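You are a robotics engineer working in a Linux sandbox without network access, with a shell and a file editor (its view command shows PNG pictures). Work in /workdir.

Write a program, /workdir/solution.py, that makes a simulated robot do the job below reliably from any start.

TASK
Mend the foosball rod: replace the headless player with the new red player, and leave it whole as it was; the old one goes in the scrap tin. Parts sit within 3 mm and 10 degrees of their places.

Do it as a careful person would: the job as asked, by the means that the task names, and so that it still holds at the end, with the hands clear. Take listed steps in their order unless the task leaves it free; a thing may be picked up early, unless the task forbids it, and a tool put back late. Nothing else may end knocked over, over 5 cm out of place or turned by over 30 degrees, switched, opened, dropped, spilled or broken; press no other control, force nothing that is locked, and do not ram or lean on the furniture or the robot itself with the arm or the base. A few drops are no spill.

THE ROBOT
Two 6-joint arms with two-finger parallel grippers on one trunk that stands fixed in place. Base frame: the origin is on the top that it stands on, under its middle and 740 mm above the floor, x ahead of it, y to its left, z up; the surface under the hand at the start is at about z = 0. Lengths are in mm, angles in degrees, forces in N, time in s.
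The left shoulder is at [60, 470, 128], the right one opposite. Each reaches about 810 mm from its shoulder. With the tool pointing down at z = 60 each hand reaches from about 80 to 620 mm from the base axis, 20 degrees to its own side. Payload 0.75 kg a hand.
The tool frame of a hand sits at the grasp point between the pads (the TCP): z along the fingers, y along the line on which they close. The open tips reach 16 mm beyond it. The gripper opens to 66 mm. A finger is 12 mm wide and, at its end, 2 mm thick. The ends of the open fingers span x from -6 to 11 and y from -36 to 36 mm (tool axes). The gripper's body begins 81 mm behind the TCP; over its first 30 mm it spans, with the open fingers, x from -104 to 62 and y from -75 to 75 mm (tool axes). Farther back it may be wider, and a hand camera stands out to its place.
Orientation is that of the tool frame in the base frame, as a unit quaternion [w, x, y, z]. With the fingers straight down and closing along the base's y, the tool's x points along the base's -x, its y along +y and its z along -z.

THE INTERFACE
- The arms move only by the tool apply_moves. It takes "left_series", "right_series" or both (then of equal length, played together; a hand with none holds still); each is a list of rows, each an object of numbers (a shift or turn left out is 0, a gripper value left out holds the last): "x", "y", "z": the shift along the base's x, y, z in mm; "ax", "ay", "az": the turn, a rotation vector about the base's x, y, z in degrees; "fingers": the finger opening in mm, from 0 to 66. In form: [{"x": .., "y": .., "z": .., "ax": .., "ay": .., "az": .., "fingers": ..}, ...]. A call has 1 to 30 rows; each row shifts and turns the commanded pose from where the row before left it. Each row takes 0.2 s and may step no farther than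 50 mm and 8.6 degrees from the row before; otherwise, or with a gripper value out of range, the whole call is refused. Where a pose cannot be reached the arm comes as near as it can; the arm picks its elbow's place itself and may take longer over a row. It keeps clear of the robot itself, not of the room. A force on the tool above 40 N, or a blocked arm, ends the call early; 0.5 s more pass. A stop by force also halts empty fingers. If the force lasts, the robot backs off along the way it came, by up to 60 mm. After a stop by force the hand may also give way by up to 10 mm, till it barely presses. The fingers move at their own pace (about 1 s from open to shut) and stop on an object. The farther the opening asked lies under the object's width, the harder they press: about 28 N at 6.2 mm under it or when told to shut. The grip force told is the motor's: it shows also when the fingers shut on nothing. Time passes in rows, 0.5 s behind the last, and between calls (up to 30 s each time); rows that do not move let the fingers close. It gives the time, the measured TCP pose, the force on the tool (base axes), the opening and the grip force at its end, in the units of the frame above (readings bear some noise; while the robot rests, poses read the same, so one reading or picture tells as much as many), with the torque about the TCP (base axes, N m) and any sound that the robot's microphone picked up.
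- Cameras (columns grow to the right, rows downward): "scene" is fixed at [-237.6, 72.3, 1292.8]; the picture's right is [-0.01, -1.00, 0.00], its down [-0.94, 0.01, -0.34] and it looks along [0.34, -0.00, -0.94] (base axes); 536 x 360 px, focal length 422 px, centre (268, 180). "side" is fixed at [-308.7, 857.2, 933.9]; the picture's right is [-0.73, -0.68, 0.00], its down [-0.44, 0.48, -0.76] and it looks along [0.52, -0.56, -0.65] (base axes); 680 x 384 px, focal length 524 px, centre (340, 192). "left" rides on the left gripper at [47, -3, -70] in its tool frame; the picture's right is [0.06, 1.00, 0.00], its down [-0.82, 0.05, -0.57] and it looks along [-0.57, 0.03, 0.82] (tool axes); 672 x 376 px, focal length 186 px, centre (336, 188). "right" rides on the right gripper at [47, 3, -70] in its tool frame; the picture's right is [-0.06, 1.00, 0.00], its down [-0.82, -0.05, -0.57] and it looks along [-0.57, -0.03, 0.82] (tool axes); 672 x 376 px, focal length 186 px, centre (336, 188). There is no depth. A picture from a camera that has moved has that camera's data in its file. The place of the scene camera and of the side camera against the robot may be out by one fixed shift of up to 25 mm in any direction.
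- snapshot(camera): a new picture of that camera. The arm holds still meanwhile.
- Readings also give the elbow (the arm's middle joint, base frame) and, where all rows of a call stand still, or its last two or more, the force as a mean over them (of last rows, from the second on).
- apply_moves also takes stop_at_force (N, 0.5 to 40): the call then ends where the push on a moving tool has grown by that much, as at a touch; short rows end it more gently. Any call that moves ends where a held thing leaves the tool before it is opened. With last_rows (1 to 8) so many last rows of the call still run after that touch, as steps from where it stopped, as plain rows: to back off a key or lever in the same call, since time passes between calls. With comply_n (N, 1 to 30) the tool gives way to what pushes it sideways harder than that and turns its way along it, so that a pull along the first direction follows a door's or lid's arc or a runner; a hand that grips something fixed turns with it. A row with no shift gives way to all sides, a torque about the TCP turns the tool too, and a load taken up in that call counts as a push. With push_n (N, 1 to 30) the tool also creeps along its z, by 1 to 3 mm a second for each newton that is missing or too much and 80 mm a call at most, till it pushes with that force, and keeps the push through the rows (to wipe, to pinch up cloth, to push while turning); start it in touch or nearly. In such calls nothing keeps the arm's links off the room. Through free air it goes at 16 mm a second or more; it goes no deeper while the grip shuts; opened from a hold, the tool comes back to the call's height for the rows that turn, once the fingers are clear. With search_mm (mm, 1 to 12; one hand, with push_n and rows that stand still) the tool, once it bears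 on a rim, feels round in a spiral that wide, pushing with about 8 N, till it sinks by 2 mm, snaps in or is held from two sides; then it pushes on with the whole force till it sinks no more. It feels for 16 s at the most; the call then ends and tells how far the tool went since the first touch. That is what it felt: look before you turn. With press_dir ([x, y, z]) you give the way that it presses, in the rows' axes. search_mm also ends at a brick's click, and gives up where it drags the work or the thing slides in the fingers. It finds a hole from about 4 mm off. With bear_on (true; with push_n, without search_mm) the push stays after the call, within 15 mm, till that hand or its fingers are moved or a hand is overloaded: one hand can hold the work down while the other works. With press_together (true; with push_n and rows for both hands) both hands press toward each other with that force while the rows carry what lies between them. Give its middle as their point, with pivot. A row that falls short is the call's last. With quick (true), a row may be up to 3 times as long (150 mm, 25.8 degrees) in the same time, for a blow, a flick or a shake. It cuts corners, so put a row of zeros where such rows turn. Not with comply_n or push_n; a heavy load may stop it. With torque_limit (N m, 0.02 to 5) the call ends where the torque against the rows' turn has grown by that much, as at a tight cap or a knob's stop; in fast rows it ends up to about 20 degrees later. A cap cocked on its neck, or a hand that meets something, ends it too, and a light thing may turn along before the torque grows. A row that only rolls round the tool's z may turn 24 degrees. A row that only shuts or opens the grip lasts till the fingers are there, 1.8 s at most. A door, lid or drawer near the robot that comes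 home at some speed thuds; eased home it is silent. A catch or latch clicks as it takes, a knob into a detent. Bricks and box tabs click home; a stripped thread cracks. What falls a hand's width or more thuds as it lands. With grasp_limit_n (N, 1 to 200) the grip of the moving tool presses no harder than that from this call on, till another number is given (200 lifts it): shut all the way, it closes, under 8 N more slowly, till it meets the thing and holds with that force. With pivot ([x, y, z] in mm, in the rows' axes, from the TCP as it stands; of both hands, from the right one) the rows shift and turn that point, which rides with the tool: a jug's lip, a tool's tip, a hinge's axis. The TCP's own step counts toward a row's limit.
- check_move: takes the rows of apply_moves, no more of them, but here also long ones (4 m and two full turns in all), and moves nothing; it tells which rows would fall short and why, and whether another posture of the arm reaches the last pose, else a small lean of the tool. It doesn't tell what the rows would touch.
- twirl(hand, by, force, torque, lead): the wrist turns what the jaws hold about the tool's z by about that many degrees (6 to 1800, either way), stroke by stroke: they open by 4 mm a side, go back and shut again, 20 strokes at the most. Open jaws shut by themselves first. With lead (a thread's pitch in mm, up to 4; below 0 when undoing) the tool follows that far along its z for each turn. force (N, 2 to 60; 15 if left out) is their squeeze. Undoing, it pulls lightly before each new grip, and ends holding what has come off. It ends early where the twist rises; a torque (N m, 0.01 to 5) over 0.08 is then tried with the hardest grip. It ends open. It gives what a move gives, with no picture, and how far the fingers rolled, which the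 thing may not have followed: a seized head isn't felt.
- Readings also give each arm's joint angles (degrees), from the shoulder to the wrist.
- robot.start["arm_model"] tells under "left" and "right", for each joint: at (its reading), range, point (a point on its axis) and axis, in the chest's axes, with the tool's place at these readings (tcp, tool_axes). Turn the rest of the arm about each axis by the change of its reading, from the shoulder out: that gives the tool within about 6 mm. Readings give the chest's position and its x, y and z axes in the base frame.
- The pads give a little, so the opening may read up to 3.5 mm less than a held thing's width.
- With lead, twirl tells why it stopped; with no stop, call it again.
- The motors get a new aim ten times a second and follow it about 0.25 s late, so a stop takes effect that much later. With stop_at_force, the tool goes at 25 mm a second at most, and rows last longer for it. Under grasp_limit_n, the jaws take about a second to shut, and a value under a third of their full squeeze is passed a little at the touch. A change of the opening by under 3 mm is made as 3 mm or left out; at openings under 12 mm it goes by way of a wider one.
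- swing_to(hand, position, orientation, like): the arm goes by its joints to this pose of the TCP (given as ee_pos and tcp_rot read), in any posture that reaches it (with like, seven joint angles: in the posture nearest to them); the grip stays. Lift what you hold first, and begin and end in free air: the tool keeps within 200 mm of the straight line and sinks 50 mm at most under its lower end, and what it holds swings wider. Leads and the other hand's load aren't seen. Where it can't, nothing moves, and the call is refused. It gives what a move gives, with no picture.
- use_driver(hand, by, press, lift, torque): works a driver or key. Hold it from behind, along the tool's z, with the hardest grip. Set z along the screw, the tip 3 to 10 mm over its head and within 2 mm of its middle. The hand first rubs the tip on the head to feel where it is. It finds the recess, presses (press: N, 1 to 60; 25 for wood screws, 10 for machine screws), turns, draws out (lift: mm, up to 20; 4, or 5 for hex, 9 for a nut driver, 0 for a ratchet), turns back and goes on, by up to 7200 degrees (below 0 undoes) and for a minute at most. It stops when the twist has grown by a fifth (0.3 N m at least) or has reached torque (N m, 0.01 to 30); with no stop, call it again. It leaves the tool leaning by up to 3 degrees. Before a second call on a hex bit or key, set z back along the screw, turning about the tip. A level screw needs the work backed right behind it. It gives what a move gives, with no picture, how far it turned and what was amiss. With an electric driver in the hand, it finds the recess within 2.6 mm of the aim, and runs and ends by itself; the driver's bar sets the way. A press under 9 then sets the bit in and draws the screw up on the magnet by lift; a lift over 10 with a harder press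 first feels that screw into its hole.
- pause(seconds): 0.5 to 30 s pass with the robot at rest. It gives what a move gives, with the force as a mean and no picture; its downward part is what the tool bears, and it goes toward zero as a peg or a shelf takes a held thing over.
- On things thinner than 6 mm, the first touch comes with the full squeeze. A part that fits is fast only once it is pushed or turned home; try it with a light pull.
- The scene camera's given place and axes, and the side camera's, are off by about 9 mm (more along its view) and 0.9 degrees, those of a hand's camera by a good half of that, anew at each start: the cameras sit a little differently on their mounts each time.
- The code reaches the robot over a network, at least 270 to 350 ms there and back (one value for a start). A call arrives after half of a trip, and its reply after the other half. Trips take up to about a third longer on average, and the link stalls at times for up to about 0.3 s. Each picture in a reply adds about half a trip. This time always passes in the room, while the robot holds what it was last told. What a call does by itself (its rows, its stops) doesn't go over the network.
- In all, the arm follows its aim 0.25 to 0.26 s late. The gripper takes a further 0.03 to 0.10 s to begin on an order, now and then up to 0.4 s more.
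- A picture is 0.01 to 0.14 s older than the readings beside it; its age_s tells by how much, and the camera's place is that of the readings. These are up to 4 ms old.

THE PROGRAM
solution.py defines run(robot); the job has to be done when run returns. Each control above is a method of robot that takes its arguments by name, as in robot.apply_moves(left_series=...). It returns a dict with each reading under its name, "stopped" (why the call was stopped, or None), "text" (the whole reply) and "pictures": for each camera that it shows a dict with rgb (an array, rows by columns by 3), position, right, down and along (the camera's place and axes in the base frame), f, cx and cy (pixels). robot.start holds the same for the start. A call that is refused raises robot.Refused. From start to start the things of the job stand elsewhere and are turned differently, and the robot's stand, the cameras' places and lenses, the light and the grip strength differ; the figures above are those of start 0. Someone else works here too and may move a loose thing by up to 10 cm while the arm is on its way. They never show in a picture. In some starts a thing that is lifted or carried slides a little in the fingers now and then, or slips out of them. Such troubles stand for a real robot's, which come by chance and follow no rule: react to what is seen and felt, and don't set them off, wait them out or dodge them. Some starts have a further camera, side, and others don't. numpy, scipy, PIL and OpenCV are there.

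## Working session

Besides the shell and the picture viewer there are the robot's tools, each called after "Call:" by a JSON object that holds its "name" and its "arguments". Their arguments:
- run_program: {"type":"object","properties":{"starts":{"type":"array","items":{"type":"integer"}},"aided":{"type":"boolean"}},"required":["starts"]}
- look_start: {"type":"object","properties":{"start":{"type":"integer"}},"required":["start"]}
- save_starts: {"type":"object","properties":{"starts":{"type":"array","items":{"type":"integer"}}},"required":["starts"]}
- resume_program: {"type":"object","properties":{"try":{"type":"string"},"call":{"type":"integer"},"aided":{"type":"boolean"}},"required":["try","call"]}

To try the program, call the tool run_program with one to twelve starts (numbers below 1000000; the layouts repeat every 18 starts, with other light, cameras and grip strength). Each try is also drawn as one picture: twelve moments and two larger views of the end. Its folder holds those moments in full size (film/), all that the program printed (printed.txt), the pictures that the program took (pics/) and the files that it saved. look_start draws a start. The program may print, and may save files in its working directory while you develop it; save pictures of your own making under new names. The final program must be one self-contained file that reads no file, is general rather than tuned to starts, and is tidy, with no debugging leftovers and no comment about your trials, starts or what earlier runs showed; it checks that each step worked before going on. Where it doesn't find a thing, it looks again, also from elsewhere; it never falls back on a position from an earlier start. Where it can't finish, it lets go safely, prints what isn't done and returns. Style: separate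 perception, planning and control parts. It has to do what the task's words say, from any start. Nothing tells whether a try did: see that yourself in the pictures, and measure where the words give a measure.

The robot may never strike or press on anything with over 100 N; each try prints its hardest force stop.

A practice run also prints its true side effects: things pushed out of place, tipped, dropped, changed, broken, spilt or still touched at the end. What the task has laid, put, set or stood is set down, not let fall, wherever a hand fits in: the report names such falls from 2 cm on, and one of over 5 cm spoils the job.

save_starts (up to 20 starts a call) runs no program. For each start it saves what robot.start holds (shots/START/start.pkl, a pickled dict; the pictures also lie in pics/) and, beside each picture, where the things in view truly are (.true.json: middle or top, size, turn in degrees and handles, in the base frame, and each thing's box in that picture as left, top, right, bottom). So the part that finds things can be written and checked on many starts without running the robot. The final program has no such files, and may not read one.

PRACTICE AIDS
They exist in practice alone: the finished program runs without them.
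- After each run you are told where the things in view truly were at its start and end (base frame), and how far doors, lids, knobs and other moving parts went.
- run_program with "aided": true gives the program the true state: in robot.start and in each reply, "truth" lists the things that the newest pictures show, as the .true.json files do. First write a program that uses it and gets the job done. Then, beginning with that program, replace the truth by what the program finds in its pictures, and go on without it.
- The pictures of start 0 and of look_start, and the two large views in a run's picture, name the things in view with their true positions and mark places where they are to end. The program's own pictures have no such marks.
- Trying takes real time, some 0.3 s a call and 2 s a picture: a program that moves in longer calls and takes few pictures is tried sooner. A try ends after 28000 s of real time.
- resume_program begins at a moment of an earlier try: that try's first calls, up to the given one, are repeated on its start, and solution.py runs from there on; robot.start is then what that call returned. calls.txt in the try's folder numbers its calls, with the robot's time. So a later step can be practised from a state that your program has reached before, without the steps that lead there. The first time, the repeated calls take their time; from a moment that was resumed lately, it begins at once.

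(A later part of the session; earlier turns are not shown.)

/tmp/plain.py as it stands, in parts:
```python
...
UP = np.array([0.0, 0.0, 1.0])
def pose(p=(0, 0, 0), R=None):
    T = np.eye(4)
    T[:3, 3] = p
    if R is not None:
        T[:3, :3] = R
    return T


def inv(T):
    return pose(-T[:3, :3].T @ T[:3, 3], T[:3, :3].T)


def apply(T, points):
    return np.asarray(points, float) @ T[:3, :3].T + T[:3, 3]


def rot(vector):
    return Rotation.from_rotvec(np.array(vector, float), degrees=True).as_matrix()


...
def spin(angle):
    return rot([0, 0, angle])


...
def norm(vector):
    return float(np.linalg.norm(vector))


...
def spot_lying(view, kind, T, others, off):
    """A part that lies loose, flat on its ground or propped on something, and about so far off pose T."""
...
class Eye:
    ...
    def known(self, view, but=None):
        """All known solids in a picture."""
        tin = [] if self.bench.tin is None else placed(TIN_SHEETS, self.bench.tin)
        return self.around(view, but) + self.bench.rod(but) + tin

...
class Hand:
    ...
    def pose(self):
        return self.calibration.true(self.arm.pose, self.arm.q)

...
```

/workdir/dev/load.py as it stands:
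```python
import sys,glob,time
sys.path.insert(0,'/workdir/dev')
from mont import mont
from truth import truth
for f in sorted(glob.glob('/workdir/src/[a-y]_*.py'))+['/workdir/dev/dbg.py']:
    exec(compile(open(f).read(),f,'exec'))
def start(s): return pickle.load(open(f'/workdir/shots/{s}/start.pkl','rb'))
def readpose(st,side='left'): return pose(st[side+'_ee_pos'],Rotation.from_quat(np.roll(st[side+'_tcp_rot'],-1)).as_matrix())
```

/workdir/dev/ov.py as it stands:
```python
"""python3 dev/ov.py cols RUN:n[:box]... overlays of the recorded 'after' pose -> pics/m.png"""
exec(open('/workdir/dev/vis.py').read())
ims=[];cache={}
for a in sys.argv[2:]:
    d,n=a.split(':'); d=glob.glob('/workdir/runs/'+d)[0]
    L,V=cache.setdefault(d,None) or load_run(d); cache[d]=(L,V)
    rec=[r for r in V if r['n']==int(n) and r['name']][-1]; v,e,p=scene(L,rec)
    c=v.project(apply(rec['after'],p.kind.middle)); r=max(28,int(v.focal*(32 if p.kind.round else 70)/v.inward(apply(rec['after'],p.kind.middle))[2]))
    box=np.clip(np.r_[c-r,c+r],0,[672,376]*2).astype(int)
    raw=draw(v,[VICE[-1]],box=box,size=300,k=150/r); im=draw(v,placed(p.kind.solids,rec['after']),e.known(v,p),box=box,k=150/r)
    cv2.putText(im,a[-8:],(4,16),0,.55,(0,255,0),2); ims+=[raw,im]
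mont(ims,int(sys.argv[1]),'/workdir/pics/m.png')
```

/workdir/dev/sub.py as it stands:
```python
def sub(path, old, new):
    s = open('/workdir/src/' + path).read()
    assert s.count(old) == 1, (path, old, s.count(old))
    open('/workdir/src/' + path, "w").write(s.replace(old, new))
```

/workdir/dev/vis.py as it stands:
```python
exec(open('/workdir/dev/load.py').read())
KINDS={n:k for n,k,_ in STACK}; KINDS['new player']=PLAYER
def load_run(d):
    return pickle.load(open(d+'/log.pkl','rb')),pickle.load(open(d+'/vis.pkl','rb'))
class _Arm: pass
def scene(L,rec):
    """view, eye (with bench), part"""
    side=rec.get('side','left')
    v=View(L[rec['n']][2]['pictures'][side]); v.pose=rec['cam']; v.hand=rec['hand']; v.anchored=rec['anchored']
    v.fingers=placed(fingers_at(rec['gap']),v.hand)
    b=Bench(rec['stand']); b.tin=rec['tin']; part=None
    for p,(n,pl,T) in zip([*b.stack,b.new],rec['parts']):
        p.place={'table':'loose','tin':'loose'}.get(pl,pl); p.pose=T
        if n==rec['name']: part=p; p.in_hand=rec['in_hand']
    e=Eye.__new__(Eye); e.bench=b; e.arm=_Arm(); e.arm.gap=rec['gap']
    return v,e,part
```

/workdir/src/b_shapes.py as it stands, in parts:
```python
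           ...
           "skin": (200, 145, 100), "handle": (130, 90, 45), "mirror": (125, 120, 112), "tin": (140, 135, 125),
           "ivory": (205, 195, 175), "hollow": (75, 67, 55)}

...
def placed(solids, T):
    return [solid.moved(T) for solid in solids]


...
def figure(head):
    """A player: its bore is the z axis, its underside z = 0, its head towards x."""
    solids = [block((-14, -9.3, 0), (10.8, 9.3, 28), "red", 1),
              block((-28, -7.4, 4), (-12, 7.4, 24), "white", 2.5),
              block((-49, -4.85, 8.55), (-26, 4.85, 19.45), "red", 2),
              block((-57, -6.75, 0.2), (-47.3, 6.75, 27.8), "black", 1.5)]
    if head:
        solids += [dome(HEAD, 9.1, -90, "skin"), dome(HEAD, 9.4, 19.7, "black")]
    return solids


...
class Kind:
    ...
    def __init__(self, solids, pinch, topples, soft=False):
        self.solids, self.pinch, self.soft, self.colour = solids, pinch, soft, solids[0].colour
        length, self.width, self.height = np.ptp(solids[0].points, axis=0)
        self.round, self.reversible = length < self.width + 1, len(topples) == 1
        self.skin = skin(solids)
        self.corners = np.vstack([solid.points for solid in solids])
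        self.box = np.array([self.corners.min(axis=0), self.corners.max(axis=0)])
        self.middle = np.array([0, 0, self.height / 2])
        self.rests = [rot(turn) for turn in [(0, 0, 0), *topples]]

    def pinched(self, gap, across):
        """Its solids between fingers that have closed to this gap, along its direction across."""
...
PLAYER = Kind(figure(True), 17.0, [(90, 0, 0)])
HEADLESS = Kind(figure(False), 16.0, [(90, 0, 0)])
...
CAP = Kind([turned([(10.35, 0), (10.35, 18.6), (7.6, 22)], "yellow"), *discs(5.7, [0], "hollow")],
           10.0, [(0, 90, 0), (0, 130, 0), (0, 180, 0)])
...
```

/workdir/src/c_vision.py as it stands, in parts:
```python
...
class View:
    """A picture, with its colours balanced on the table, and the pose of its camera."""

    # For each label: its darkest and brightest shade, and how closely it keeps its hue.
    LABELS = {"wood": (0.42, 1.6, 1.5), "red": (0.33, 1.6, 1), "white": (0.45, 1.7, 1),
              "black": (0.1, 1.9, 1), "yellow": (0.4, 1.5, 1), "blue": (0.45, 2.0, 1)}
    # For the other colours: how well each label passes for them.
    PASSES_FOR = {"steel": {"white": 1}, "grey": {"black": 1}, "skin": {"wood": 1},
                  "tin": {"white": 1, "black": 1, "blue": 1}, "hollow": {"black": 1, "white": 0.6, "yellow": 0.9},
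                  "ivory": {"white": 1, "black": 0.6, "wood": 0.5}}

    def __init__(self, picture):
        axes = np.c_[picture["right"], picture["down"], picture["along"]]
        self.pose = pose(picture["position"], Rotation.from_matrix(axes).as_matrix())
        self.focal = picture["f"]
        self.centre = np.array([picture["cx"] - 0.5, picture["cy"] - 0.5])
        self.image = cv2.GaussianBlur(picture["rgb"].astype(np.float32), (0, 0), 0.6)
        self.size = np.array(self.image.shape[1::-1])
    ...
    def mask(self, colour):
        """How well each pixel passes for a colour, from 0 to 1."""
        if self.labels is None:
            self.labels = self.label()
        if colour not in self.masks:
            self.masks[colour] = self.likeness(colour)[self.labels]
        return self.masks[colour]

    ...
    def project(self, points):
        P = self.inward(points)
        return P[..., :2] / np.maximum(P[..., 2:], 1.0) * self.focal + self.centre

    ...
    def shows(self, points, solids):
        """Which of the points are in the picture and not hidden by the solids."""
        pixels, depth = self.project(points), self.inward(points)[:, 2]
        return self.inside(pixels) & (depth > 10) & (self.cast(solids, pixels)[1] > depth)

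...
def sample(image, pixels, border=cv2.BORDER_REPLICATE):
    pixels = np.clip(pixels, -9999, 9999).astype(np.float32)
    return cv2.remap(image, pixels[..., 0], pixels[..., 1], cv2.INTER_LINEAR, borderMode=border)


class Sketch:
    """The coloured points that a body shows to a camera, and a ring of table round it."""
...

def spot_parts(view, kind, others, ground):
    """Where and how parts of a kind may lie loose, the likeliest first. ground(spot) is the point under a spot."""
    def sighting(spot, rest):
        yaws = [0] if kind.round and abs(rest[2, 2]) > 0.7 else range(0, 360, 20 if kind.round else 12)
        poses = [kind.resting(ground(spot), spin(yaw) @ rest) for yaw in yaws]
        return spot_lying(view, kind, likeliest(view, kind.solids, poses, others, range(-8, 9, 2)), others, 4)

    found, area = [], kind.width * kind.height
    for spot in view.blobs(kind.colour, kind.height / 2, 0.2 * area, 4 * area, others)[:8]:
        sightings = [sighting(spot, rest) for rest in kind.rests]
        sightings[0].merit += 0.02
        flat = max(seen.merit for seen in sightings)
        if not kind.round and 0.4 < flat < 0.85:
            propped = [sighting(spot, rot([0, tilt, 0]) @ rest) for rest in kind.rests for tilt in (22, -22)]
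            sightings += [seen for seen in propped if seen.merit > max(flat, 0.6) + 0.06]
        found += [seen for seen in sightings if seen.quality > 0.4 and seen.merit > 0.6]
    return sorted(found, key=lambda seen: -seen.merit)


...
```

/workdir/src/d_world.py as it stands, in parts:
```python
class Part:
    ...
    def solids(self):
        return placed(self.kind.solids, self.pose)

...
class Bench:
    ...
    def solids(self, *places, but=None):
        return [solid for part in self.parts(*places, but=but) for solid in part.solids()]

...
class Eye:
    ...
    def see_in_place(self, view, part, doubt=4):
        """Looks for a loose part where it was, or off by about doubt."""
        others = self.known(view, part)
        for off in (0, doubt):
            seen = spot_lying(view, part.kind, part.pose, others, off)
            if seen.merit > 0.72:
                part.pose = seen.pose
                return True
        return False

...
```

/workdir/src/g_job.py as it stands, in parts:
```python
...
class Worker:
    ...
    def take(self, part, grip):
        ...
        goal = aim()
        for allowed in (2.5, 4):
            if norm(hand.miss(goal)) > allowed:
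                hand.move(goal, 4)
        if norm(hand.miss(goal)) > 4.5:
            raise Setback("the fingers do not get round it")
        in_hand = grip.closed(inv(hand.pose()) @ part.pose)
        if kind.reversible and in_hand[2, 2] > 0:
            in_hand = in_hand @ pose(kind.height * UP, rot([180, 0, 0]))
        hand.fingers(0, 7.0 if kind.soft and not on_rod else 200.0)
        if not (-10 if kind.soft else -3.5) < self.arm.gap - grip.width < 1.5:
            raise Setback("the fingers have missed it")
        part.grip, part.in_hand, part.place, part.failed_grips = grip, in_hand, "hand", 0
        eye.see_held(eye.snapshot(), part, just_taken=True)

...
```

View /workdir/pics/m.png

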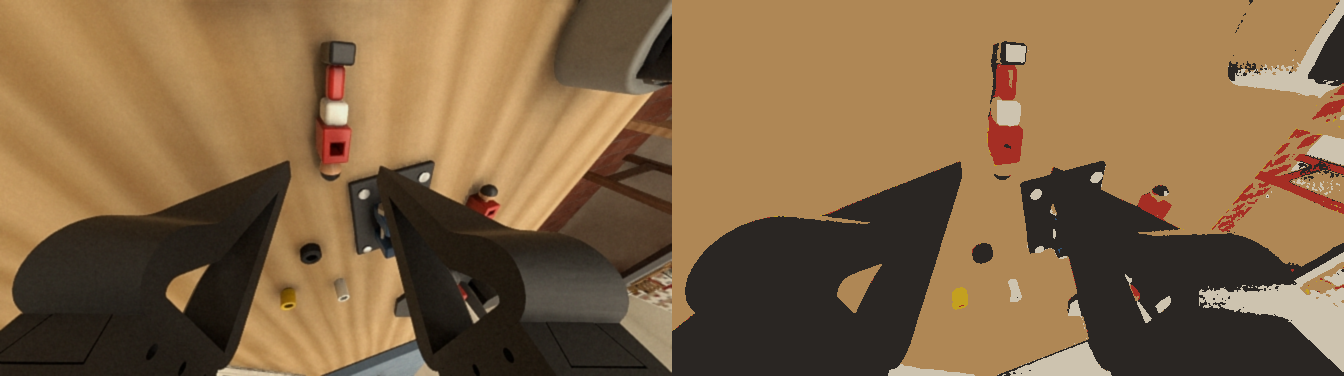

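```bash
cd /workdir; export OMP_NUM_THREADS=1 OPENBLAS_NUM_THREADS=1; cp -r src src_v6; cat > dev/t49.py <<'E'
exec(open('/workdir/dev/vis.py').read())
# both hypotheses for the cap at close looks
for a in sys.argv[1:]:
  for d in sorted(glob.glob('runs/'+a)):
    L,V=load_run(d)
    for rec in V:
        if rec['name']=='end cap' and rec['what'] in('see_in_place',):
            v,e,p=scene(L,rec); T=rec['after']; k=p.kind; o=e.known(v,p)
            F=T@pose(k.height*UP,rot([180,0,0]))
            a_,b_=spot_lying(v,k,T,o,0),spot_lying(v,k,F,o,0)
            dist=norm(v.pose[:3,3]-T[:3,3])
            print(d[5:],rec['n'],'up %.2f dist %3.0f shown %.2f | q %.2f sc %.2f m %.2f | q %.2f sc %.2f m %.2f | %+.2f'%(T[2,2],dist,a_.shown,a_.quality,a_.score,a_.merit,b_.quality,b_.score,b_.merit,b_.merit-a_.merit))
E
python3 dev/t49.py 027_start1003 '027_start101[456]' '026_*' 2>&1 | head -120
```

```text
027_start1003 40 up 0.00 dist 163 shown 1.00 | q 0.92 sc 0.78 m 0.82 | q 0.85 sc 0.74 m 0.78 | -0.05
027_start1003 42 up 0.00 dist 128 shown 1.00 | q 0.88 sc 0.67 m 0.74 | q 0.75 sc 0.72 m 0.73 | -0.01
027_start1003 44 up 0.00 dist 106 shown 1.00 | q 0.79 sc 0.64 m 0.69 | q 0.76 sc 0.73 m 0.74 | +0.05
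027_start1003 57 up 1.00 dist 163 shown 1.00 | q 0.76 sc 0.83 m 0.81 | q 0.82 sc 0.75 m 0.77 | -0.03
027_start1003 324 up 1.00 dist 148 shown 1.00 | q 0.98 sc 0.79 m 0.85 | q 0.77 sc 0.72 m 0.74 | -0.11
027_start1003 326 up 1.00 dist 118 shown 1.00 | q 0.78 sc 0.81 m 0.80 | q 0.71 sc 0.82 m 0.78 | -0.02
027_start1003 328 up 1.00 dist  99 shown 1.00 | q 0.76 sc 0.88 m 0.84 | q 0.81 sc 0.84 m 0.83 | -0.01
027_start1003 1138 up 1.00 dist 151 shown 1.00 | q 0.89 sc 0.86 m 0.87 | q 0.80 sc 0.83 m 0.82 | -0.04
027_start1014 31 up 1.00 dist 155 shown 1.00 | q 0.94 sc 0.91 m 0.92 | q 0.30 sc 0.92 m 0.71 | -0.21
027_start1014 350 up 1.00 dist 153 shown 1.00 | q 0.00 sc 0.00 m 0.00 | q 0.00 sc 0.00 m 0.00 | +0.00
027_start1014 360 up 1.00 dist 155 shown 1.00 | q 0.98 sc 0.88 m 0.91 | q 0.41 sc 0.89 m 0.73 | -0.18
027_start1014 362 up 1.00 dist 129 shown 1.00 | q 0.96 sc 0.92 m 0.93 | q 0.65 sc 0.91 m 0.83 | -0.11
027_start1014 364 up 1.00 dist 109 shown 1.00 | q 0.91 sc 0.90 m 0.90 | q 0.60 sc 0.90 m 0.80 | -0.10
027_start1014 379 up 1.00 dist 154 shown 1.00 | q 0.82 sc 0.91 m 0.88 | q 0.37 sc 0.90 m 0.73 | -0.15
027_start1014 381 up 1.00 dist 157 shown 1.00 | q 0.90 sc 0.91 m 0.91 | q 0.42 sc 0.91 m 0.75 | -0.16
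027_start1014 383 up 1.00 dist 128 shown 1.00 | q 1.00 sc 0.91 m 0.94 | q 0.60 sc 0.92 m 0.81 | -0.13
027_start1014 385 up 1.00 dist 108 shown 1.00 | q 0.96 sc 0.93 m 0.94 | q 0.68 sc 0.92 m 0.84 | -0.09
027_start1015 40 up -0.00 dist 132 shown 1.00 | q 0.88 sc 0.94 m 0.92 | q 0.65 sc 0.93 m 0.84 | -0.08
027_start1015 42 up -0.00 dist 103 shown 1.00 | q 0.93 sc 0.88 m 0.90 | q 0.76 sc 0.91 m 0.86 | -0.04
027_start1015 44 up -0.00 dist  85 shown 1.00 | q 0.93 sc 0.78 m 0.83 | q 0.65 sc 0.85 m 0.78 | -0.05
027_start1015 59 up 0.00 dist 132 shown 1.00 | q 0.78 sc 0.91 m 0.87 | q 0.69 sc 0.92 m 0.84 | -0.02
027_start1015 327 up 0.00 dist 150 shown 1.00 | q 0.90 sc 0.96 m 0.94 | q 0.69 sc 0.92 m 0.84 | -0.09
027_start1015 329 up -0.00 dist 111 shown 1.00 | q 0.89 sc 0.94 m 0.93 | q 0.70 sc 0.90 m 0.83 | -0.09
027_start1015 331 up -0.00 dist  94 shown 1.00 | q 0.93 sc 0.95 m 0.95 | q 0.70 sc 0.92 m 0.85 | -0.10
027_start1015 345 up 1.00 dist 164 shown 1.00 | q 0.95 sc 0.99 m 0.97 | q 0.75 sc 0.94 m 0.88 | -0.10
027_start1015 347 up 1.00 dist 145 shown 1.00 | q 0.98 sc 0.90 m 0.93 | q 0.65 sc 0.91 m 0.82 | -0.11
027_start1015 349 up 1.00 dist 118 shown 1.00 | q 0.99 sc 0.95 m 0.96 | q 0.67 sc 0.93 m 0.85 | -0.12
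027_start1015 351 up 1.00 dist  98 shown 1.00 | q 0.98 sc 0.98 m 0.98 | q 0.65 sc 0.95 m 0.85 | -0.13
027_start1016 31 up 1.00 dist 156 shown 1.00 | q 0.96 sc 0.92 m 0.93 | q 0.44 sc 0.91 m 0.76 | -0.17
027_start1016 386 up 1.00 dist 158 shown 1.00 | q 0.98 sc 0.91 m 0.93 | q 0.51 sc 0.91 m 0.78 | -0.15
027_start1016 388 up 1.00 dist 131 shown 1.00 | q 1.00 sc 0.92 m 0.95 | q 0.69 sc 0.91 m 0.84 | -0.11
027_start1016 390 up 1.00 dist 112 shown 1.00 | q 0.99 sc 0.91 m 0.94 | q 0.71 sc 0.90 m 0.84 | -0.09
026_start1000 31 up 1.00 dist 146 shown 1.00 | q 0.94 sc 0.93 m 0.94 | q 0.61 sc 0.93 m 0.82 | -0.12
026_start1003 35 up -0.00 dist 157 shown 1.00 | q 0.85 sc 0.68 m 0.74 | q 0.75 sc 0.65 m 0.68 | -0.05
026_start1003 37 up -0.00 dist 115 shown 1.00 | q 1.00 sc 0.66 m 0.77 | q 0.81 sc 0.64 m 0.69 | -0.08
026_start1003 39 up -0.00 dist  95 shown 1.00 | q 0.97 sc 0.50 m 0.65 | q 0.79 sc 0.49 m 0.59 | -0.06
026_start1003 52 up -0.00 dist 140 shown 1.00 | q 0.93 sc 0.94 m 0.94 | q 0.67 sc 0.90 m 0.82 | -0.11
026_start1004 30 up 1.00 dist 152 shown 1.00 | q 0.96 sc 0.91 m 0.93 | q 0.43 sc 0.92 m 0.76 | -0.17
026_start1006 35 up 0.00 dist 153 shown 1.00 | q 0.86 sc 0.96 m 0.93 | q 0.66 sc 0.94 m 0.85 | -0.08
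026_start1006 37 up 0.00 dist 127 shown 1.00 | q 0.97 sc 0.94 m 0.95 | q 0.75 sc 0.91 m 0.86 | -0.10
026_start1006 39 up 0.00 dist 107 shown 1.00 | q 0.88 sc 0.88 m 0.88 | q 0.70 sc 0.86 m 0.81 | -0.08
026_start1006 53 up 1.00 dist 161 shown 1.00 | q 0.96 sc 0.98 m 0.97 | q 0.58 sc 0.94 m 0.82 | -0.15
026_start1007 35 up -0.00 dist 125 shown 1.00 | q 0.91 sc 0.96 m 0.94 | q 0.69 sc 0.93 m 0.85 | -0.09
026_start1007 37 up -0.00 dist  99 shown 1.00 | q 0.90 sc 0.98 m 0.95 | q 0.65 sc 0.93 m 0.84 | -0.11
026_start1007 39 up -0.00 dist  82 shown 1.00 | q 0.97 sc 0.98 m 0.98 | q 0.61 sc 0.92 m 0.82 | -0.16
026_start1007 52 up -0.00 dist 129 shown 1.00 | q 0.89 sc 0.93 m 0.92 | q 0.65 sc 0.89 m 0.81 | -0.11
026_start1008 35 up -0.00 dist 137 shown 1.00 | q 0.82 sc 0.97 m 0.92 | q 0.69 sc 0.89 m 0.83 | -0.09
026_start1008 37 up -0.00 dist 113 shown 1.00 | q 0.99 sc 0.96 m 0.97 | q 0.59 sc 0.90 m 0.80 | -0.17
026_start1008 39 up -0.00 dist  94 shown 1.00 | q 0.98 sc 0.92 m 0.94 | q 0.58 sc 0.88 m 0.78 | -0.16
026_start1008 52 up 0.00 dist 141 shown 1.00 | q 0.83 sc 0.94 m 0.91 | q 0.64 sc 0.91 m 0.82 | -0.09
026_start1008 403 up 0.00 dist 166 shown 1.00 | q 1.00 sc 0.96 m 0.97 | q 0.79 sc 0.93 m 0.88 | -0.09
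026_start1008 405 up 0.00 dist 118 shown 1.00 | q 0.78 sc 0.98 m 0.91 | q 0.60 sc 0.93 m 0.82 | -0.09
026_start1008 407 up 0.00 dist  94 shown 1.00 | q 0.69 sc 0.95 m 0.86 | q 0.49 sc 0.91 m 0.77 | -0.09
026_start1008 422 up 1.00 dist 163 shown 1.00 | q 0.94 sc 0.98 m 0.96 | q 0.42 sc 0.93 m 0.76 | -0.20
026_start1008 424 up 1.00 dist 146 shown 1.00 | q 0.96 sc 0.97 m 0.97 | q 0.62 sc 0.95 m 0.84 | -0.13
026_start1008 426 up 1.00 dist 119 shown 1.00 | q 0.96 sc 0.98 m 0.98 | q 0.64 sc 0.95 m 0.85 | -0.13
026_start1008 428 up 1.00 dist  96 shown 1.00 | q 0.96 sc 0.98 m 0.97 | q 0.67 sc 0.94 m 0.85 | -0.12
026_start1009 35 up 0.00 dist 175 shown 1.00 | q 1.00 sc 0.97 m 0.98 | q 0.79 sc 0.94 m 0.89 | -0.09
026_start1009 37 up 0.00 dist 130 shown 1.00 | q 0.88 sc 0.94 m 0.92 | q 0.69 sc 0.89 m 0.82 | -0.10
026_start1009 39 up 0.00 dist 109 shown 1.00 | q 0.61 sc 0.81 m 0.75 | q 0.41 sc 0.79 m 0.66 | -0.09
026_start1009 57 up 0.00 dist 168 shown 1.00 | q 0.98 sc 0.93 m 0.95 | q 0.76 sc 0.92 m 0.86 | -0.08
026_start1009 59 up 0.00 dist 132 shown 1.00 | q 0.97 sc 0.98 m 0.98 | q 0.74 sc 0.95 m 0.88 | -0.10
026_start1009 61 up 0.00 dist 111 shown 1.00 | q 0.76 sc 0.91 m 0.86 | q 0.53 sc 0.88 m 0.77 | -0.09
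026_start1009 76 up 1.00 dist 167 shown 1.00 | q 0.92 sc 0.96 m 0.95 | q 0.55 sc 0.94 m 0.81 | -0.14
026_start1009 319 up 1.00 dist 158 shown 1.00 | q 0.96 sc 0.94 m 0.95 | q 0.43 sc 0.93 m 0.76 | -0.19
026_start1009 321 up 1.00 dist 130 shown 1.00 | q 0.95 sc 0.95 m 0.95 | q 0.59 sc 0.93 m 0.82 | -0.13
026_start1009 323 up 1.00 dist 113 shown 1.00 | q 0.98 sc 0.93 m 0.94 | q 0.70 sc 0.92 m 0.85 | -0.10
026_start1010 32 up 1.00 dist 159 shown 1.00 | q 0.97 sc 0.98 m 0.98 | q 0.66 sc 0.95 m 0.86 | -0.12
026_start1010 364 up 1.00 dist 156 shown 1.00 | q 0.88 sc 0.97 m 0.94 | q 0.56 sc 0.94 m 0.82 | -0.12
026_start1010 366 up 1.00 dist 128 shown 1.00 | q 0.92 sc 0.96 m 0.95 | q 0.62 sc 0.94 m 0.83 | -0.12
026_start1010 368 up 1.00 dist 111 shown 1.00 | q 0.76 sc 0.84 m 0.82 | q 0.48 sc 0.84 m 0.72 | -0.10
026_start1011 31 up 1.00 dist 161 shown 1.00 | q 0.96 sc 0.97 m 0.97 | q 0.61 sc 0.94 m 0.83 | -0.14
026_start1011 327 up 1.00 dist 158 shown 1.00 | q 0.98 sc 0.97 m 0.97 | q 0.64 sc 0.95 m 0.85 | -0.12
026_start1011 329 up 1.00 dist 130 shown 1.00 | q 1.00 sc 0.99 m 0.99 | q 0.68 sc 0.95 m 0.86 | -0.13
026_start1011 331 up 1.00 dist 112 shown 1.00 | q 0.99 sc 0.99 m 0.99 | q 0.69 sc 0.96 m 0.87 | -0.12
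026_start1012 31 up 1.00 dist 144 shown 1.00 | q 0.98 sc 0.94 m 0.95 | q 0.63 sc 0.93 m 0.83 | -0.12
026_start1012 352 up 1.00 dist 144 shown 1.00 | q 0.98 sc 0.93 m 0.95 | q 0.59 sc 0.93 m 0.81 | -0.13
026_start1012 354 up 1.00 dist 115 shown 1.00 | q 0.94 sc 0.96 m 0.96 | q 0.65 sc 0.95 m 0.85 | -0.11
026_start1012 356 up 1.00 dist  98 shown 1.00 | q 0.95 sc 0.95 m 0.95 | q 0.68 sc 0.93 m 0.84 | -0.11
```

```bash
cd /workdir; export OMP_NUM_THREADS=1 OPENBLAS_NUM_THREADS=1; python3 dev/ov.py 6 027_start1003:40 027_start1003:42 027_start1003:44 027_start1003:57 027_start1003:326 027_start1003:328 027_start1014:362 027_start1015:42 026_start1003:39 2>&1 | tail -3
```

```text
(no output)
```

View /workdir/pics/m.png

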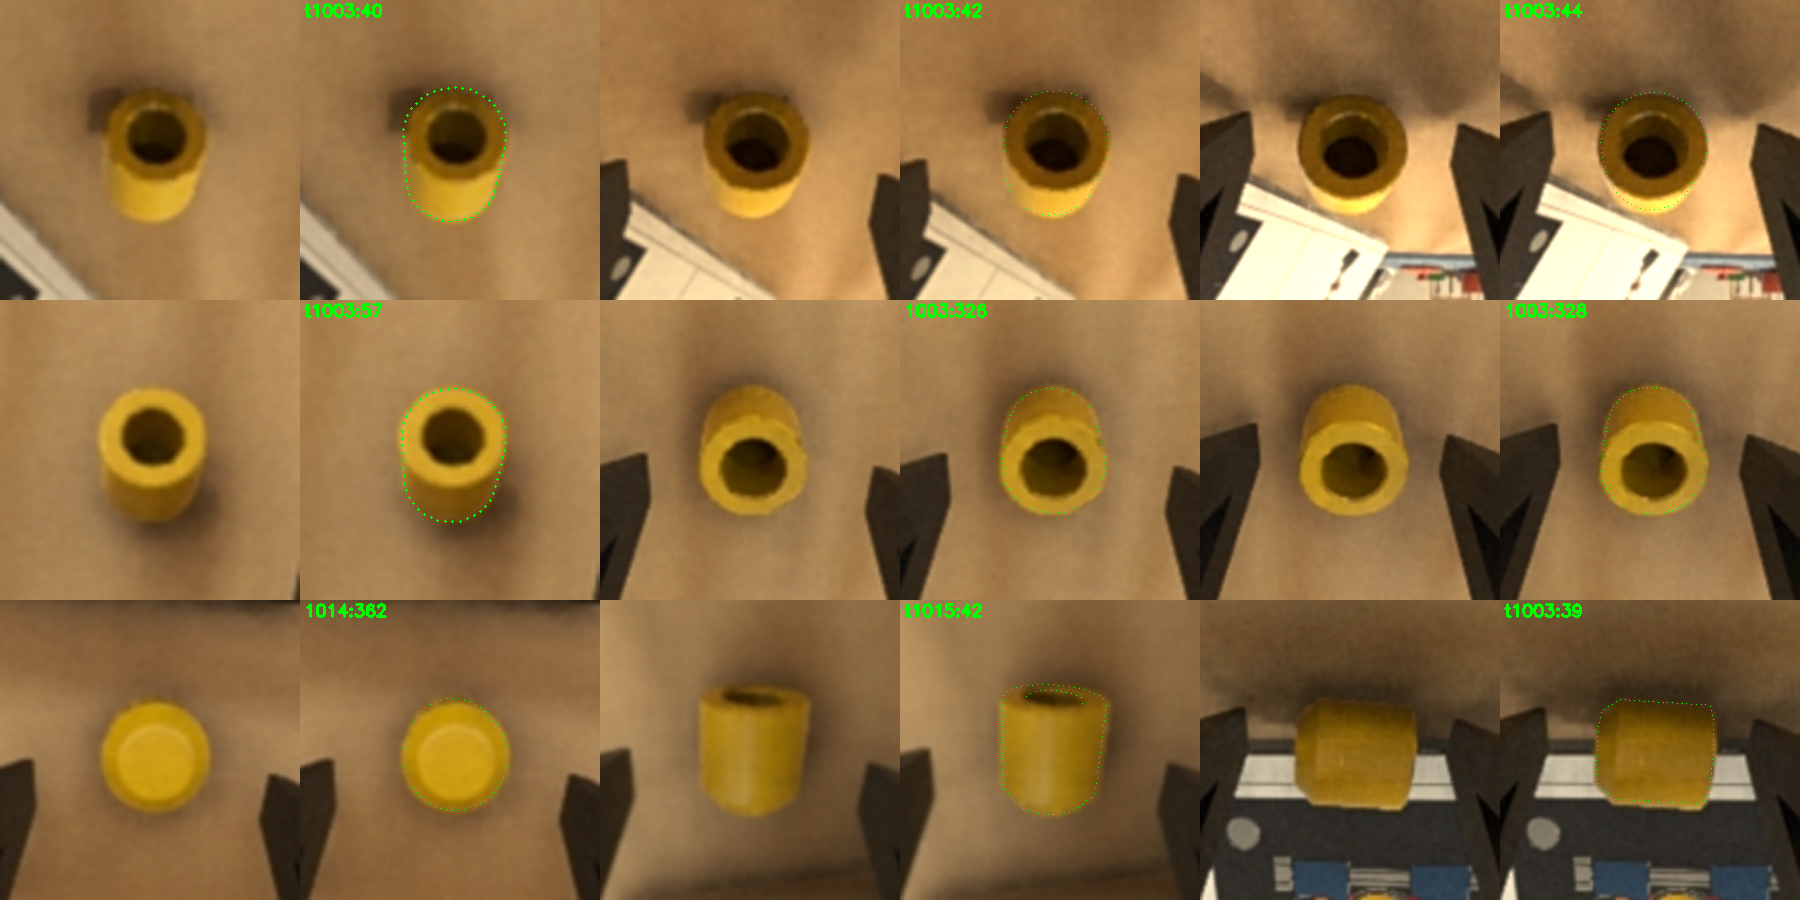

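```bash
cd /workdir; export OMP_NUM_THREADS=1 OPENBLAS_NUM_THREADS=1; cat > /tmp/ed.py <<'E'
exec(open('/workdir/dev/sub.py').read())
sub("b_shapes.py", '''"ivory": (205, 195, 175), "hollow": (75, 67, 55)}''', '''"ivory": (205, 195, 175), "hollow": (75, 67, 55), "glossy": (42, 38, 35)}''')
sub("b_shapes.py", '''(-47.3, 6.75, 27.8), "black", 1.5)]''', '''(-47.3, 6.75, 27.8), "glossy", 1.5)]''')
sub("c_vision.py", '''"ivory": {"white": 1, "black": 0.6, "wood": 0.5}}''', '''"ivory": {"white": 1, "black": 0.6, "wood": 0.5}, "glossy": {"black": 1, "white": 0.7}}''')
sub("b_shapes.py", '''        self.rests = [rot(turn) for turn in [(0, 0, 0), *topples]]
''', '''        self.rests = [rot(turn) for turn in [(0, 0, 0), *topples]]
        self.flip = pose(self.height * UP, rot([180, 0, 0]))  # swaps the ends of its bore
''')
sub("g_job.py", "in_hand = in_hand @ pose(kind.height * UP, rot([180, 0, 0]))", "in_hand = in_hand @ kind.flip")
sub("c_vision.py", '''def spot_parts(view''', '''def cap_reversed(view, T, others):
    """Whether a picture shows the cap's dark mouth where pose T has its top, or the other way round."""
    eye = apply(inv(T), view.pose[:3, 3])
    end = CAP.height * UP * (eye[2] > 0)
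    middle, rim = (apply(T, end + [spin(a) @ [radius, 0, 0] for a in range(0, 360, 30)]) for radius in (2, 7.5))
    if abs((eye - end)[2]) < 0.45 * norm(eye - end) or not view.shows(rim, others).all():
        return False
    middle, rim = (np.median(sample(view.image[..., 0], view.project(points)[None])) for points in (middle, rim))
    return middle < 0.6 * rim if eye[2] > 0 else middle > 0.9 * rim


def shows_head(view, T, others):
    """Whether a picture shows a head on the player at pose T, or None if that place is hidden."""
    sketch = Sketch(view, placed(PLAYER.solids[-2:], T), placed(HEADLESS.solids, T) + others)
    shares = [sample(view.mask(colour), view.project(points)[None]).mean() for colour, points in sketch.groups]
    return min(shares) > 0.25 if len(shares) == 2 and min(len(points) for _, points in sketch.groups) > 9 else None


def spot_parts(view''')
sub("d_world.py", '''            if seen.merit > 0.72:
                part.pose = seen.pose
                return True''', '''            if seen.merit > (0.68 if off else 0.72):
                reverse = part.kind is CAP and cap_reversed(view, seen.pose, others)
                part.pose = seen.pose @ CAP.flip if reverse else seen.pose
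                return True''')
E
python3 /tmp/ed.py; cat > dev/t50.py <<'E'
exec(open('/workdir/dev/vis.py').read())
from collections import Counter
C=Counter()
for a in sys.argv[1:]:
  for d in sorted(glob.glob('runs/'+a)):
    L,V=load_run(d)
    for rec in V:
        if rec['what'] in('see_in_place','see_anywhere') and rec['name'] and rec.get('result',True):
            k=KINDS[rec['name']]
            if k.round and k is not CAP: continue
            v,e,p=scene(L,rec); T=rec['after']; o=e.known(v,p)
            s=spot_lying(v,k,T,o,0)
            if s.merit<0.68: continue
            T=s.pose; dist=norm(v.pose[:3,3]-T[:3,3])
            if k is CAP:
                r=cap_reversed(v,T,o),cap_reversed(v,T@k.flip,o); C['cap',r]+=1
                if r[0]: print(d,rec['n'],'cap reversed',r,int(dist))
            else:
                r=shows_head(v,T,o); C[k is PLAYER,r]+=1
                if r is not None and r!=(k is PLAYER): print(d,rec['n'],rec['what'],rec['name'],'head',r,int(dist),T[:3,3].round())
print(C)
E
cat dev/load.py; grep -n "rec\|_VIS" dev/spies.py | head -20; dev/build.sh; python3 dev/t50.py '027_*' '026_*' 2>&1 | tail -70
```

```text
import sys,glob,time
sys.path.insert(0,'/workdir/dev')
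from mont import mont
from truth import truth
for f in sorted(glob.glob('/workdir/src/[a-y]_*.py'))+['/workdir/dev/dbg.py']:
    exec(compile(open(f).read(),f,'exec'))
def start(s): return pickle.load(open(f'/workdir/shots/{s}/start.pkl','rb'))
def readpose(st,side='left'): return pose(st[side+'_ee_pos'],Rotation.from_quat(np.roll(st[side+'_tcp_rot'],-1)).as_matrix())
3:_spy(Worker, "recover", lambda s: f"==== {s.arm.side}")
42:_VIS = []
49:        rec = dict(n=_STATE["n"], what=name, side=s.arm.side, cam=v.pose.copy(), hand=v.hand.copy(), gap=v.reading[2],
53:            rec.update(name=part.name, before=part.pose.copy(), in_hand=None if part.in_hand is None else part.in_hand.copy())
55:        rec.update(ok=r, after=part.pose.copy() if part is not None else s.bench.tin)
56:        _VIS.append(rec)
2152 solution.py
runs/027_start1000 109 see_anywhere headless player head True 209 [276.  36.  -1.]
runs/027_start1000 150 see_anywhere new player head False 288 [293.  79.   8.]
runs/027_start1000 156 see_in_place new player head False 151 [296.  81.   8.]
runs/027_start1000 166 see_in_place new player head False 151 [303.  81.   8.]
runs/027_start1000 180 see_anywhere new player head False 285 [311. 141.   9.]
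runs/027_start1000 186 see_in_place new player head False 134 [311. 142.   9.]
runs/027_start1000 188 see_in_place new player head False 103 [311. 142.  10.]
runs/027_start1000 196 see_in_place new player head False 129 [312. 142.  10.]
runs/027_start1000 198 see_in_place new player head False 99 [312. 142.  10.]
runs/027_start1000 200 see_in_place new player head False 80 [312. 142.  10.]
runs/027_start1000 207 see_in_place new player head False 136 [312. 141.  10.]
runs/027_start1000 209 see_in_place new player head False 107 [312. 141.  10.]
runs/027_start1000 211 see_in_place new player head False 90 [312. 142.  11.]
runs/027_start1000 224 see_in_place new player head False 135 [354. 126.  10.]
runs/027_start1000 226 see_in_place new player head False 134 [353. 126.  10.]
runs/027_start1000 228 see_in_place new player head False 102 [354. 127.  10.]
runs/027_start1000 236 see_in_place new player head False 134 [354. 126.  10.]
runs/027_start1000 238 see_in_place new player head False 103 [354. 127.  10.]
runs/027_start1000 240 see_in_place new player head False 86 [354. 127.  11.]
runs/027_start1000 250 see_anywhere new player head False 289 [356. 128.   9.]
runs/027_start1000 256 see_in_place new player head False 132 [353. 127.   7.]
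runs/027_start1000 260 see_anywhere new player head False 289 [356. 128.   9.]
runs/027_start1000 266 see_in_place new player head False 133 [354. 128.  10.]
runs/027_start1000 268 see_in_place new player head False 103 [354. 128.  10.]
runs/027_start1000 277 see_in_place new player head False 128 [354. 128.  10.]
runs/027_start1000 279 see_in_place new player head False 98 [355. 128.  10.]
runs/027_start1000 281 see_in_place new player head False 79 [355. 128.  11.]
runs/027_start1000 287 see_in_place new player head False 151 [357. 133.   9.]
runs/027_start1003 40 cap reversed (np.True_, np.False_) 164
runs/027_start1003 42 cap reversed (np.True_, np.False_) 128
runs/027_start1003 44 cap reversed (np.True_, np.False_) 104
runs/027_start1003 57 cap reversed (np.True_, np.False_) 163
runs/027_start1003 324 cap reversed (np.True_, np.False_) 147
runs/027_start1003 326 cap reversed (np.True_, np.False_) 118
runs/027_start1003 328 cap reversed (np.True_, np.False_) 98
runs/027_start1003 1138 cap reversed (np.True_, np.False_) 150
runs/027_start1004 85 see_anywhere top player head False 438 [448. 456.  -1.]
runs/027_start1004 91 see_in_place top player head False 184 [446. 455.  -1.]
runs/027_start1004 93 see_in_place top player head False 163 [446. 455.  -1.]
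runs/027_start1004 95 see_in_place top player head False 146 [446. 455.  -0.]
runs/027_start1004 108 see_in_place top player head False 186 [382. 335.  -1.]
runs/027_start1004 204 see_in_place top player head False 310 [382. 334.  -1.]
runs/027_start1004 204 see_anywhere new player head False 333 [484. 354.  -0.]
runs/027_start1004 214 see_in_place new player head False 111 [483. 355.  -0.]
runs/027_start1004 264 see_in_place top player head False 112 [383. 337.  -1.]
runs/027_start1006 66 cap reversed (np.True_, np.False_) 169
runs/027_start1013 96 see_in_place new player head False 420 [286. 207.  -0.]
runs/027_start1013 98 see_in_place new player head False 427 [285. 207.  -0.]
runs/027_start1014 200 see_anywhere top player head False 446 [511. 269.   9.]
runs/027_start1015 248 see_anywhere top player head False 303 [380. 283.   8.]
runs/027_start1015 279 see_in_place top player head False 105 [388. 329.   1.]
runs/027_start1016 239 see_in_place new player head False 136 [117. 231.   0.]
runs/027_start1016 241 see_in_place new player head False 117 [117. 231.   0.]
runs/027_start1016 256 see_anywhere new player head False 400 [ 75. 225.   9.]
runs/026_start1000 221 see_in_place top player head False 105 [ 41. 175.   1.]
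runs/026_start1000 232 see_anywhere top player head False 315 [77. 77. 10.]
runs/026_start1009 14 see_anywhere new player head False 314 [355. 236.  -1.]
Counter({(True, np.True_): 223, (False, np.False_): 95, ('cap', (np.False_, np.True_)): 60, (True, np.False_): 47, ('cap', (False, False)): 38, ('cap', (np.True_, np.False_)): 9, (True, None): 5, (False, np.True_): 1})
```

```bash
cd /workdir; export OMP_NUM_THREADS=1 OPENBLAS_NUM_THREADS=1; python3 dev/ov.py 6 027_start1006:66 027_start1004:93 027_start1016:241 027_start1015:279 027_start1004:214 027_start1004:204 2>&1 | tail -3; grep -E "^\[ ?(6[0-9]|7[0-9]) " runs/027_start1006/trace.txt | cut -c1-170 | head -30
```

```text
[ 60  182.6 c   86] see_held< True in_hand [-7.9 -0.  18.3] slant 45.7 pose [342.3 196.9  55.3] yaw 90.6 tilt 0.5 q 0.93 sc 0.69 body 0.69 shown 1.00
[ 60  182.6 c   86] sees_bare< True
[ 61  185.7 c   86] move< goal [343.1 243.3  25.5] miss [-1.1 -0.9  0.4] rot [-0.2  0.4  0.1] F [  9.5 -14.7  -5.8] gap 19.9
[ 62  187.2 c   86] move< goal [343.1 243.3  20.5] miss [ 0.3  0.7 -0. ] rot [-0.2  0.5  0.1] F [ 2.5 -3.6  5.2] gap 19.9
[ 63  188.5 c   86] move< goal [343.1 243.3  17. ] miss [0.2 0.9 3.1] rot [0.1 0.3 0. ] F [-3.4  2.6 11.2] gap 19.9
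[ 64  190.7 c   86] fingers< 42.7 -> 42.9 at [343.2 244.1  20.1] F [ 0.  -0.1 -0.6]
[ 65  192.7 c   86] move< goal [343.5 196.8  66.2] miss [-1.7 -1.9 -1.4] rot [-0.5  0.8  0.5] F [-10.   16.1   1. ] gap 42.9
[ 66  192.7 c   86] see_in_place< True [343.5 254.   -0.1] yaw 90.1 tilt 0.0 q 0.82 sc 0.77 body 0.82 shown 1.00
[ 66  192.7 c   86] take> ==== left upper buffer rod [193.  150.9 212. ] yaw -89.9 tilt 0.0 grip [193.  150.9 232.5] y-90 l0 r0 gap 47
[ 67  197.8 c   87] travel< goal [193.  150.9 286.5] y-90 l0 r0 miss [-2.3 -0.  -0.8] rot [0.3 1.  0. ] F [ 1.6 -1.6  7.7] gap 46.8
[ 68  197.8 c   87] anchor< True [ 0.   0.   0.1  0.   0.  -0. ] q 0.92 n 345
[ 68  197.8 c   87] see_on_rod< True [193.1 150.9 211.4] yaw -89.9 tilt 0.0 q 1.00 sc 0.86 body 0.87 shown 0.77
[ 69  200.9 c   87] move< goal [193.  150.9 232.5] miss [-0.3  0.1  1.4] rot [ 0.1  0.4 -0. ] F [  5.4 -14.1   6.9] gap 46.8
[ 70  200.9 c   87] anchor< True [-0.  -0.   0.1  0.  -0.   0. ] q 0.89 n 427
[ 70  200.9 c   88] see_on_rod< True [193.1 151.  211.5] yaw -89.9 tilt 0.0 q 0.98 sc 0.92 body 0.92 shown 0.79
[ 71  203.6 c   88] fingers< 0 -> 23.8 at [192.5 151.3 233.9] F [  4.3 -10.5   4.5]
[ 72  203.6 c   88] see_held< True in_hand [-0.8 -0.  21.6] slant 0.3 pose [192.5 151.4 212. ] yaw -89.9 tilt 0.3 q 0.93 sc 0.97 body 0.97 shown 0.79
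[ 72  203.6 c   88] park> ==== left upper buffer hand [192.5 151.4 212. ] yaw -89.9 tilt 0.3
[ 73  206.5 c   88] move< goal [192.7 152.1 284.2] miss [ 0.3 -1.1  1.8] rot [-0.5 -0.3 -0.1] F [ -4.4  13.9 -11.1] gap 23.8
[ 74  206.5 c   88] anchor< True [ 0.   0.1  0.  -0.   0.  -0. ] q 0.92 n 322
[ 74  206.5 c   88] see_held< True in_hand [-0.6  0.  20.9] slant 0.3 pose [193.1 150.6 265.1] yaw -89.9 tilt 0.4 q 1.00 sc 0.90 body 0.93 shown 1.00
[ 75  213.4 c   89] travel< goal [292.9 175.9  76. ] y-30 l-0 r-0 miss [-3.7  0.6 -1.1] rot [-0.4  0.5 -0. ] F [ 3.2 -1.2  6.4] gap 23.8
[ 76  213.4 c   89] anchor< True [ 0.7  0.3 -0.  -0.4  0.3 -0. ] q 0.78 n 444
[ 76  213.4 c   90] see_held< True in_hand [-0.5  0.  20.9] slant 0.3 pose [289.9 176.8  53.6] yaw -30.0 tilt 1.0 q 1.00 sc 0.92 body 0.92 shown 1.00
[ 76  213.4 c   90] sees_bare< True
[ 77  216.1 c   90] move< goal [292.7 176.1  28. ] miss [ 0.1 -1.   0.5] rot [-0.3  0.1 -0.3] F [ 2.7 -1.5  5.6] gap 23.8
[ 78  217.5 c   90] move< goal [292.7 176.1  23. ] miss [ 0.2 -0.2  0.9] rot [-0.3  0.1 -0.2] F [ 0.9 -3.2  5.6] gap 23.8
[ 79  219.0 c   90] move< goal [292.7 176.1  19.5] miss [ 0.4 -0.5  3. ] rot [-0.2  0.2 -0.4] F [ 0.9 -1.  13.9] gap 23.8
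```

View /workdir/pics/m.png

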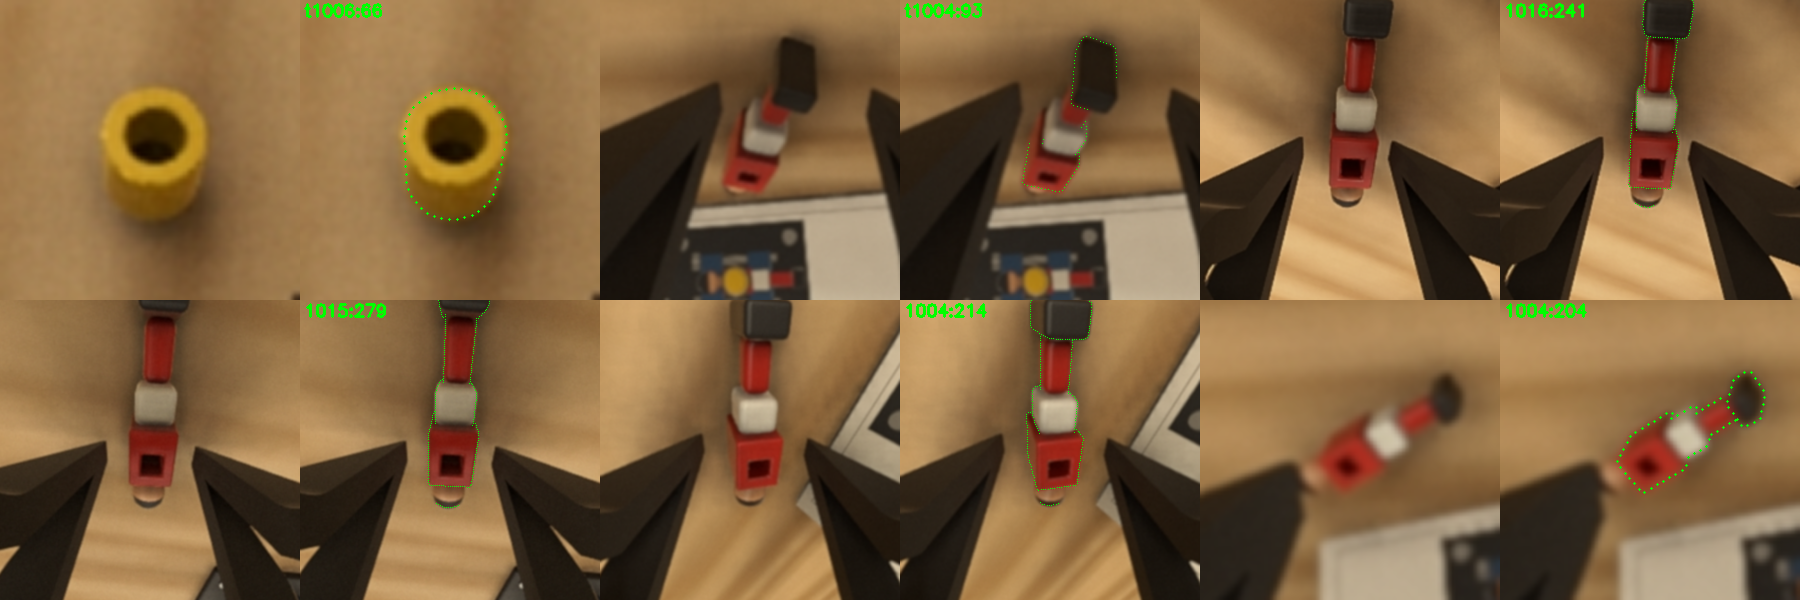

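```bash
cd /workdir; grep -E "DROP|new player|top player" runs/027_start1004/trace.txt | grep "====" | cut -c1-150 | head -20; grep -E "^\[ ?(8[0-9]) " runs/027_start1004/trace.txt | cut -c1-170 | head -30
```

```text
[ 10   31.5 c   48] examine> ==== left new player loose [426.9 432.7  -0.5] yaw -75.0 tilt 0.0
[ 42  135.4 c   65] ==== DROP upper buffer [140.3 137.7 203.6]
[ 70  189.6 c   73] take> ==== left top player rod [256.1 210.5 184. ] yaw -88.7 tilt 0.0 grip [256.1 210.5 213. ] y-89 l0 r0 gap 41
[ 76  203.0 c   75] park> ==== left top player hand [255.4 210.6 183.4] yaw -88.6 tilt 0.4
[ 81  213.2 c   76] ==== DROP top player [305.2 241.5 246.5]
[ 83  216.5 c   76] find> ==== left top player None [322.7 249.8 216.8] yaw -88.7 tilt 0.5
[ 85  219.2 c   81] examine> ==== left top player loose [447.8 455.3  -0.3] yaw -24.0 tilt 0.0
[ 89  232.9 c   93] take> ==== left top player loose [446.6 453.4  -0.4] yaw -23.4 tilt 0.0 grip [395.8 474.3  28.2] y-3 l15 r-0 gap 45
[ 97  256.3 c   94] park> ==== left top player hand [451.4 473.9  -0.5] yaw -3.5 tilt 0.2
[166  387.0 c  107] ==== DROP headless player [286.7 -79.7  94.4]
[198  467.6 c  136] take> ==== left new player loose [423.8 429.5  -0.5] yaw -74.7 tilt 0.0 grip [423.8 429.5  28.5] y-75 l0 r0 gap 41
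[202  474.3 c  136] find> ==== left new player None [423.8 429.5  -0.5] yaw -74.7 tilt 0.0
[204  477.6 c  140] examine> ==== left new player loose [484.3 353.9  -0.1] yaw -62.1 tilt 0.0
[208  487.6 c  152] take> ==== left new player loose [483.7 354.6  -0.7] yaw -62.4 tilt 0.0 grip [481.1 353.3  27.9] y-62 l0 r14 gap 48
[216  513.4 c  153] fit> ==== left new player hand [486.4 357.    1.9] yaw -62.6 tilt 14.1
[218  516.1 c  153] thread> ==== left new player hand [475.1 350.2  56.3] yaw -62.5 tilt 13.9
[258  586.5 c  161] take> ==== left top player loose [381.5 334.   -0.8] yaw -58.2 tilt 0.0 grip [381.5 334.   28.2] y-58 l0 r0 gap 41
[266  599.3 c  162] fit> ==== left top player hand [382.5 336.9  -0.9] yaw -58.8 tilt 0.2
[268  602.1 c  163] thread> ==== left top player hand [382.7 337.1  56.2] yaw -58.7 tilt 0.3
[ 80  211.1 c   76] TEXT heard: thud
[ 81  213.2 c   76] ==== DROP top player [305.2 241.5 246.5]
[ 81  213.2 c   76] travel! Setback DROPPED
[ 81  213.2 c   76] park! Setback DROPPED
[ 81  213.2 c   76] recover> ==== left
[ 83  216.5 c   76] fingers< 40.6 -> 40.0 at [323.9 250.8 245.1] F [ 3.5 -3.7  4.8]
[ 83  216.5 c   76] find> ==== left top player None [322.7 249.8 216.8] yaw -88.7 tilt 0.5
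[ 84  219.2 c   76] travel< goal [299.7 269.1 290. ] y-40 l0 r0 miss [-2.5  3.2  3.6] rot [-1.   0.1  0.5] F [ 1.  -0.4 -7.8] gap 66.0
[ 85  219.2 c   76] anchor< True [ 0.2 -0.3  0.2  0.2 -0.   0.1] q 0.80 n 327
[ 85  219.2 c   77] see_in_place< False [423.8 429.5  -0.5] yaw -74.7 tilt 0.0 q 0.49 sc 0.70 body 0.74 shown 1.00
[ 85  219.2 c   81] see_anywhere< True [447.8 455.3  -0.3] yaw -24.0 tilt 0.0 q 0.71 sc 0.78 body 0.79 shown 0.74
[ 85  219.2 c   81] examine> ==== left top player loose [447.8 455.3  -0.3] yaw -24.0 tilt 0.0
[ 86  227.4 c   81] travel< goal [417.8 456.4 230. ] y-2 l0 r0 miss [-1.2  2.7 -3.3] rot [-0.   0.2  0.2] F [ 4.5 -0.7  6.5] gap 66.0
[ 88  232.9 c   82] travel< goal [436.4 427.5 130. ] y68 l0 r0 miss [-0.  -0.5  3.2] rot [ 0.2 -0.3 -0.2] F [ 2.6 -0.5  6.2] gap 66.0
[ 89  232.9 c   82] see_in_place< False [423.8 429.5  -0.5] yaw -74.7 tilt 0.0 q 0.10 sc 0.43 body 0.43 shown 0.75
[ 89  232.9 c   82] see_in_place< False [423.8 429.5  -0.5] yaw -74.7 tilt 0.0 q 0.12 sc 0.45 body 0.46 shown 0.85
[ 89  232.9 c   92] see_anywhere< True [446.6 453.4  -0.4] yaw -23.4 tilt 0.0 q 0.49 sc 0.79 body 0.80 shown 0.84
[ 89  232.9 c   93] take> ==== left top player loose [446.6 453.4  -0.4] yaw -23.4 tilt 0.0 grip [395.8 474.3  28.2] y-3 l15 r-0 gap 45
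```

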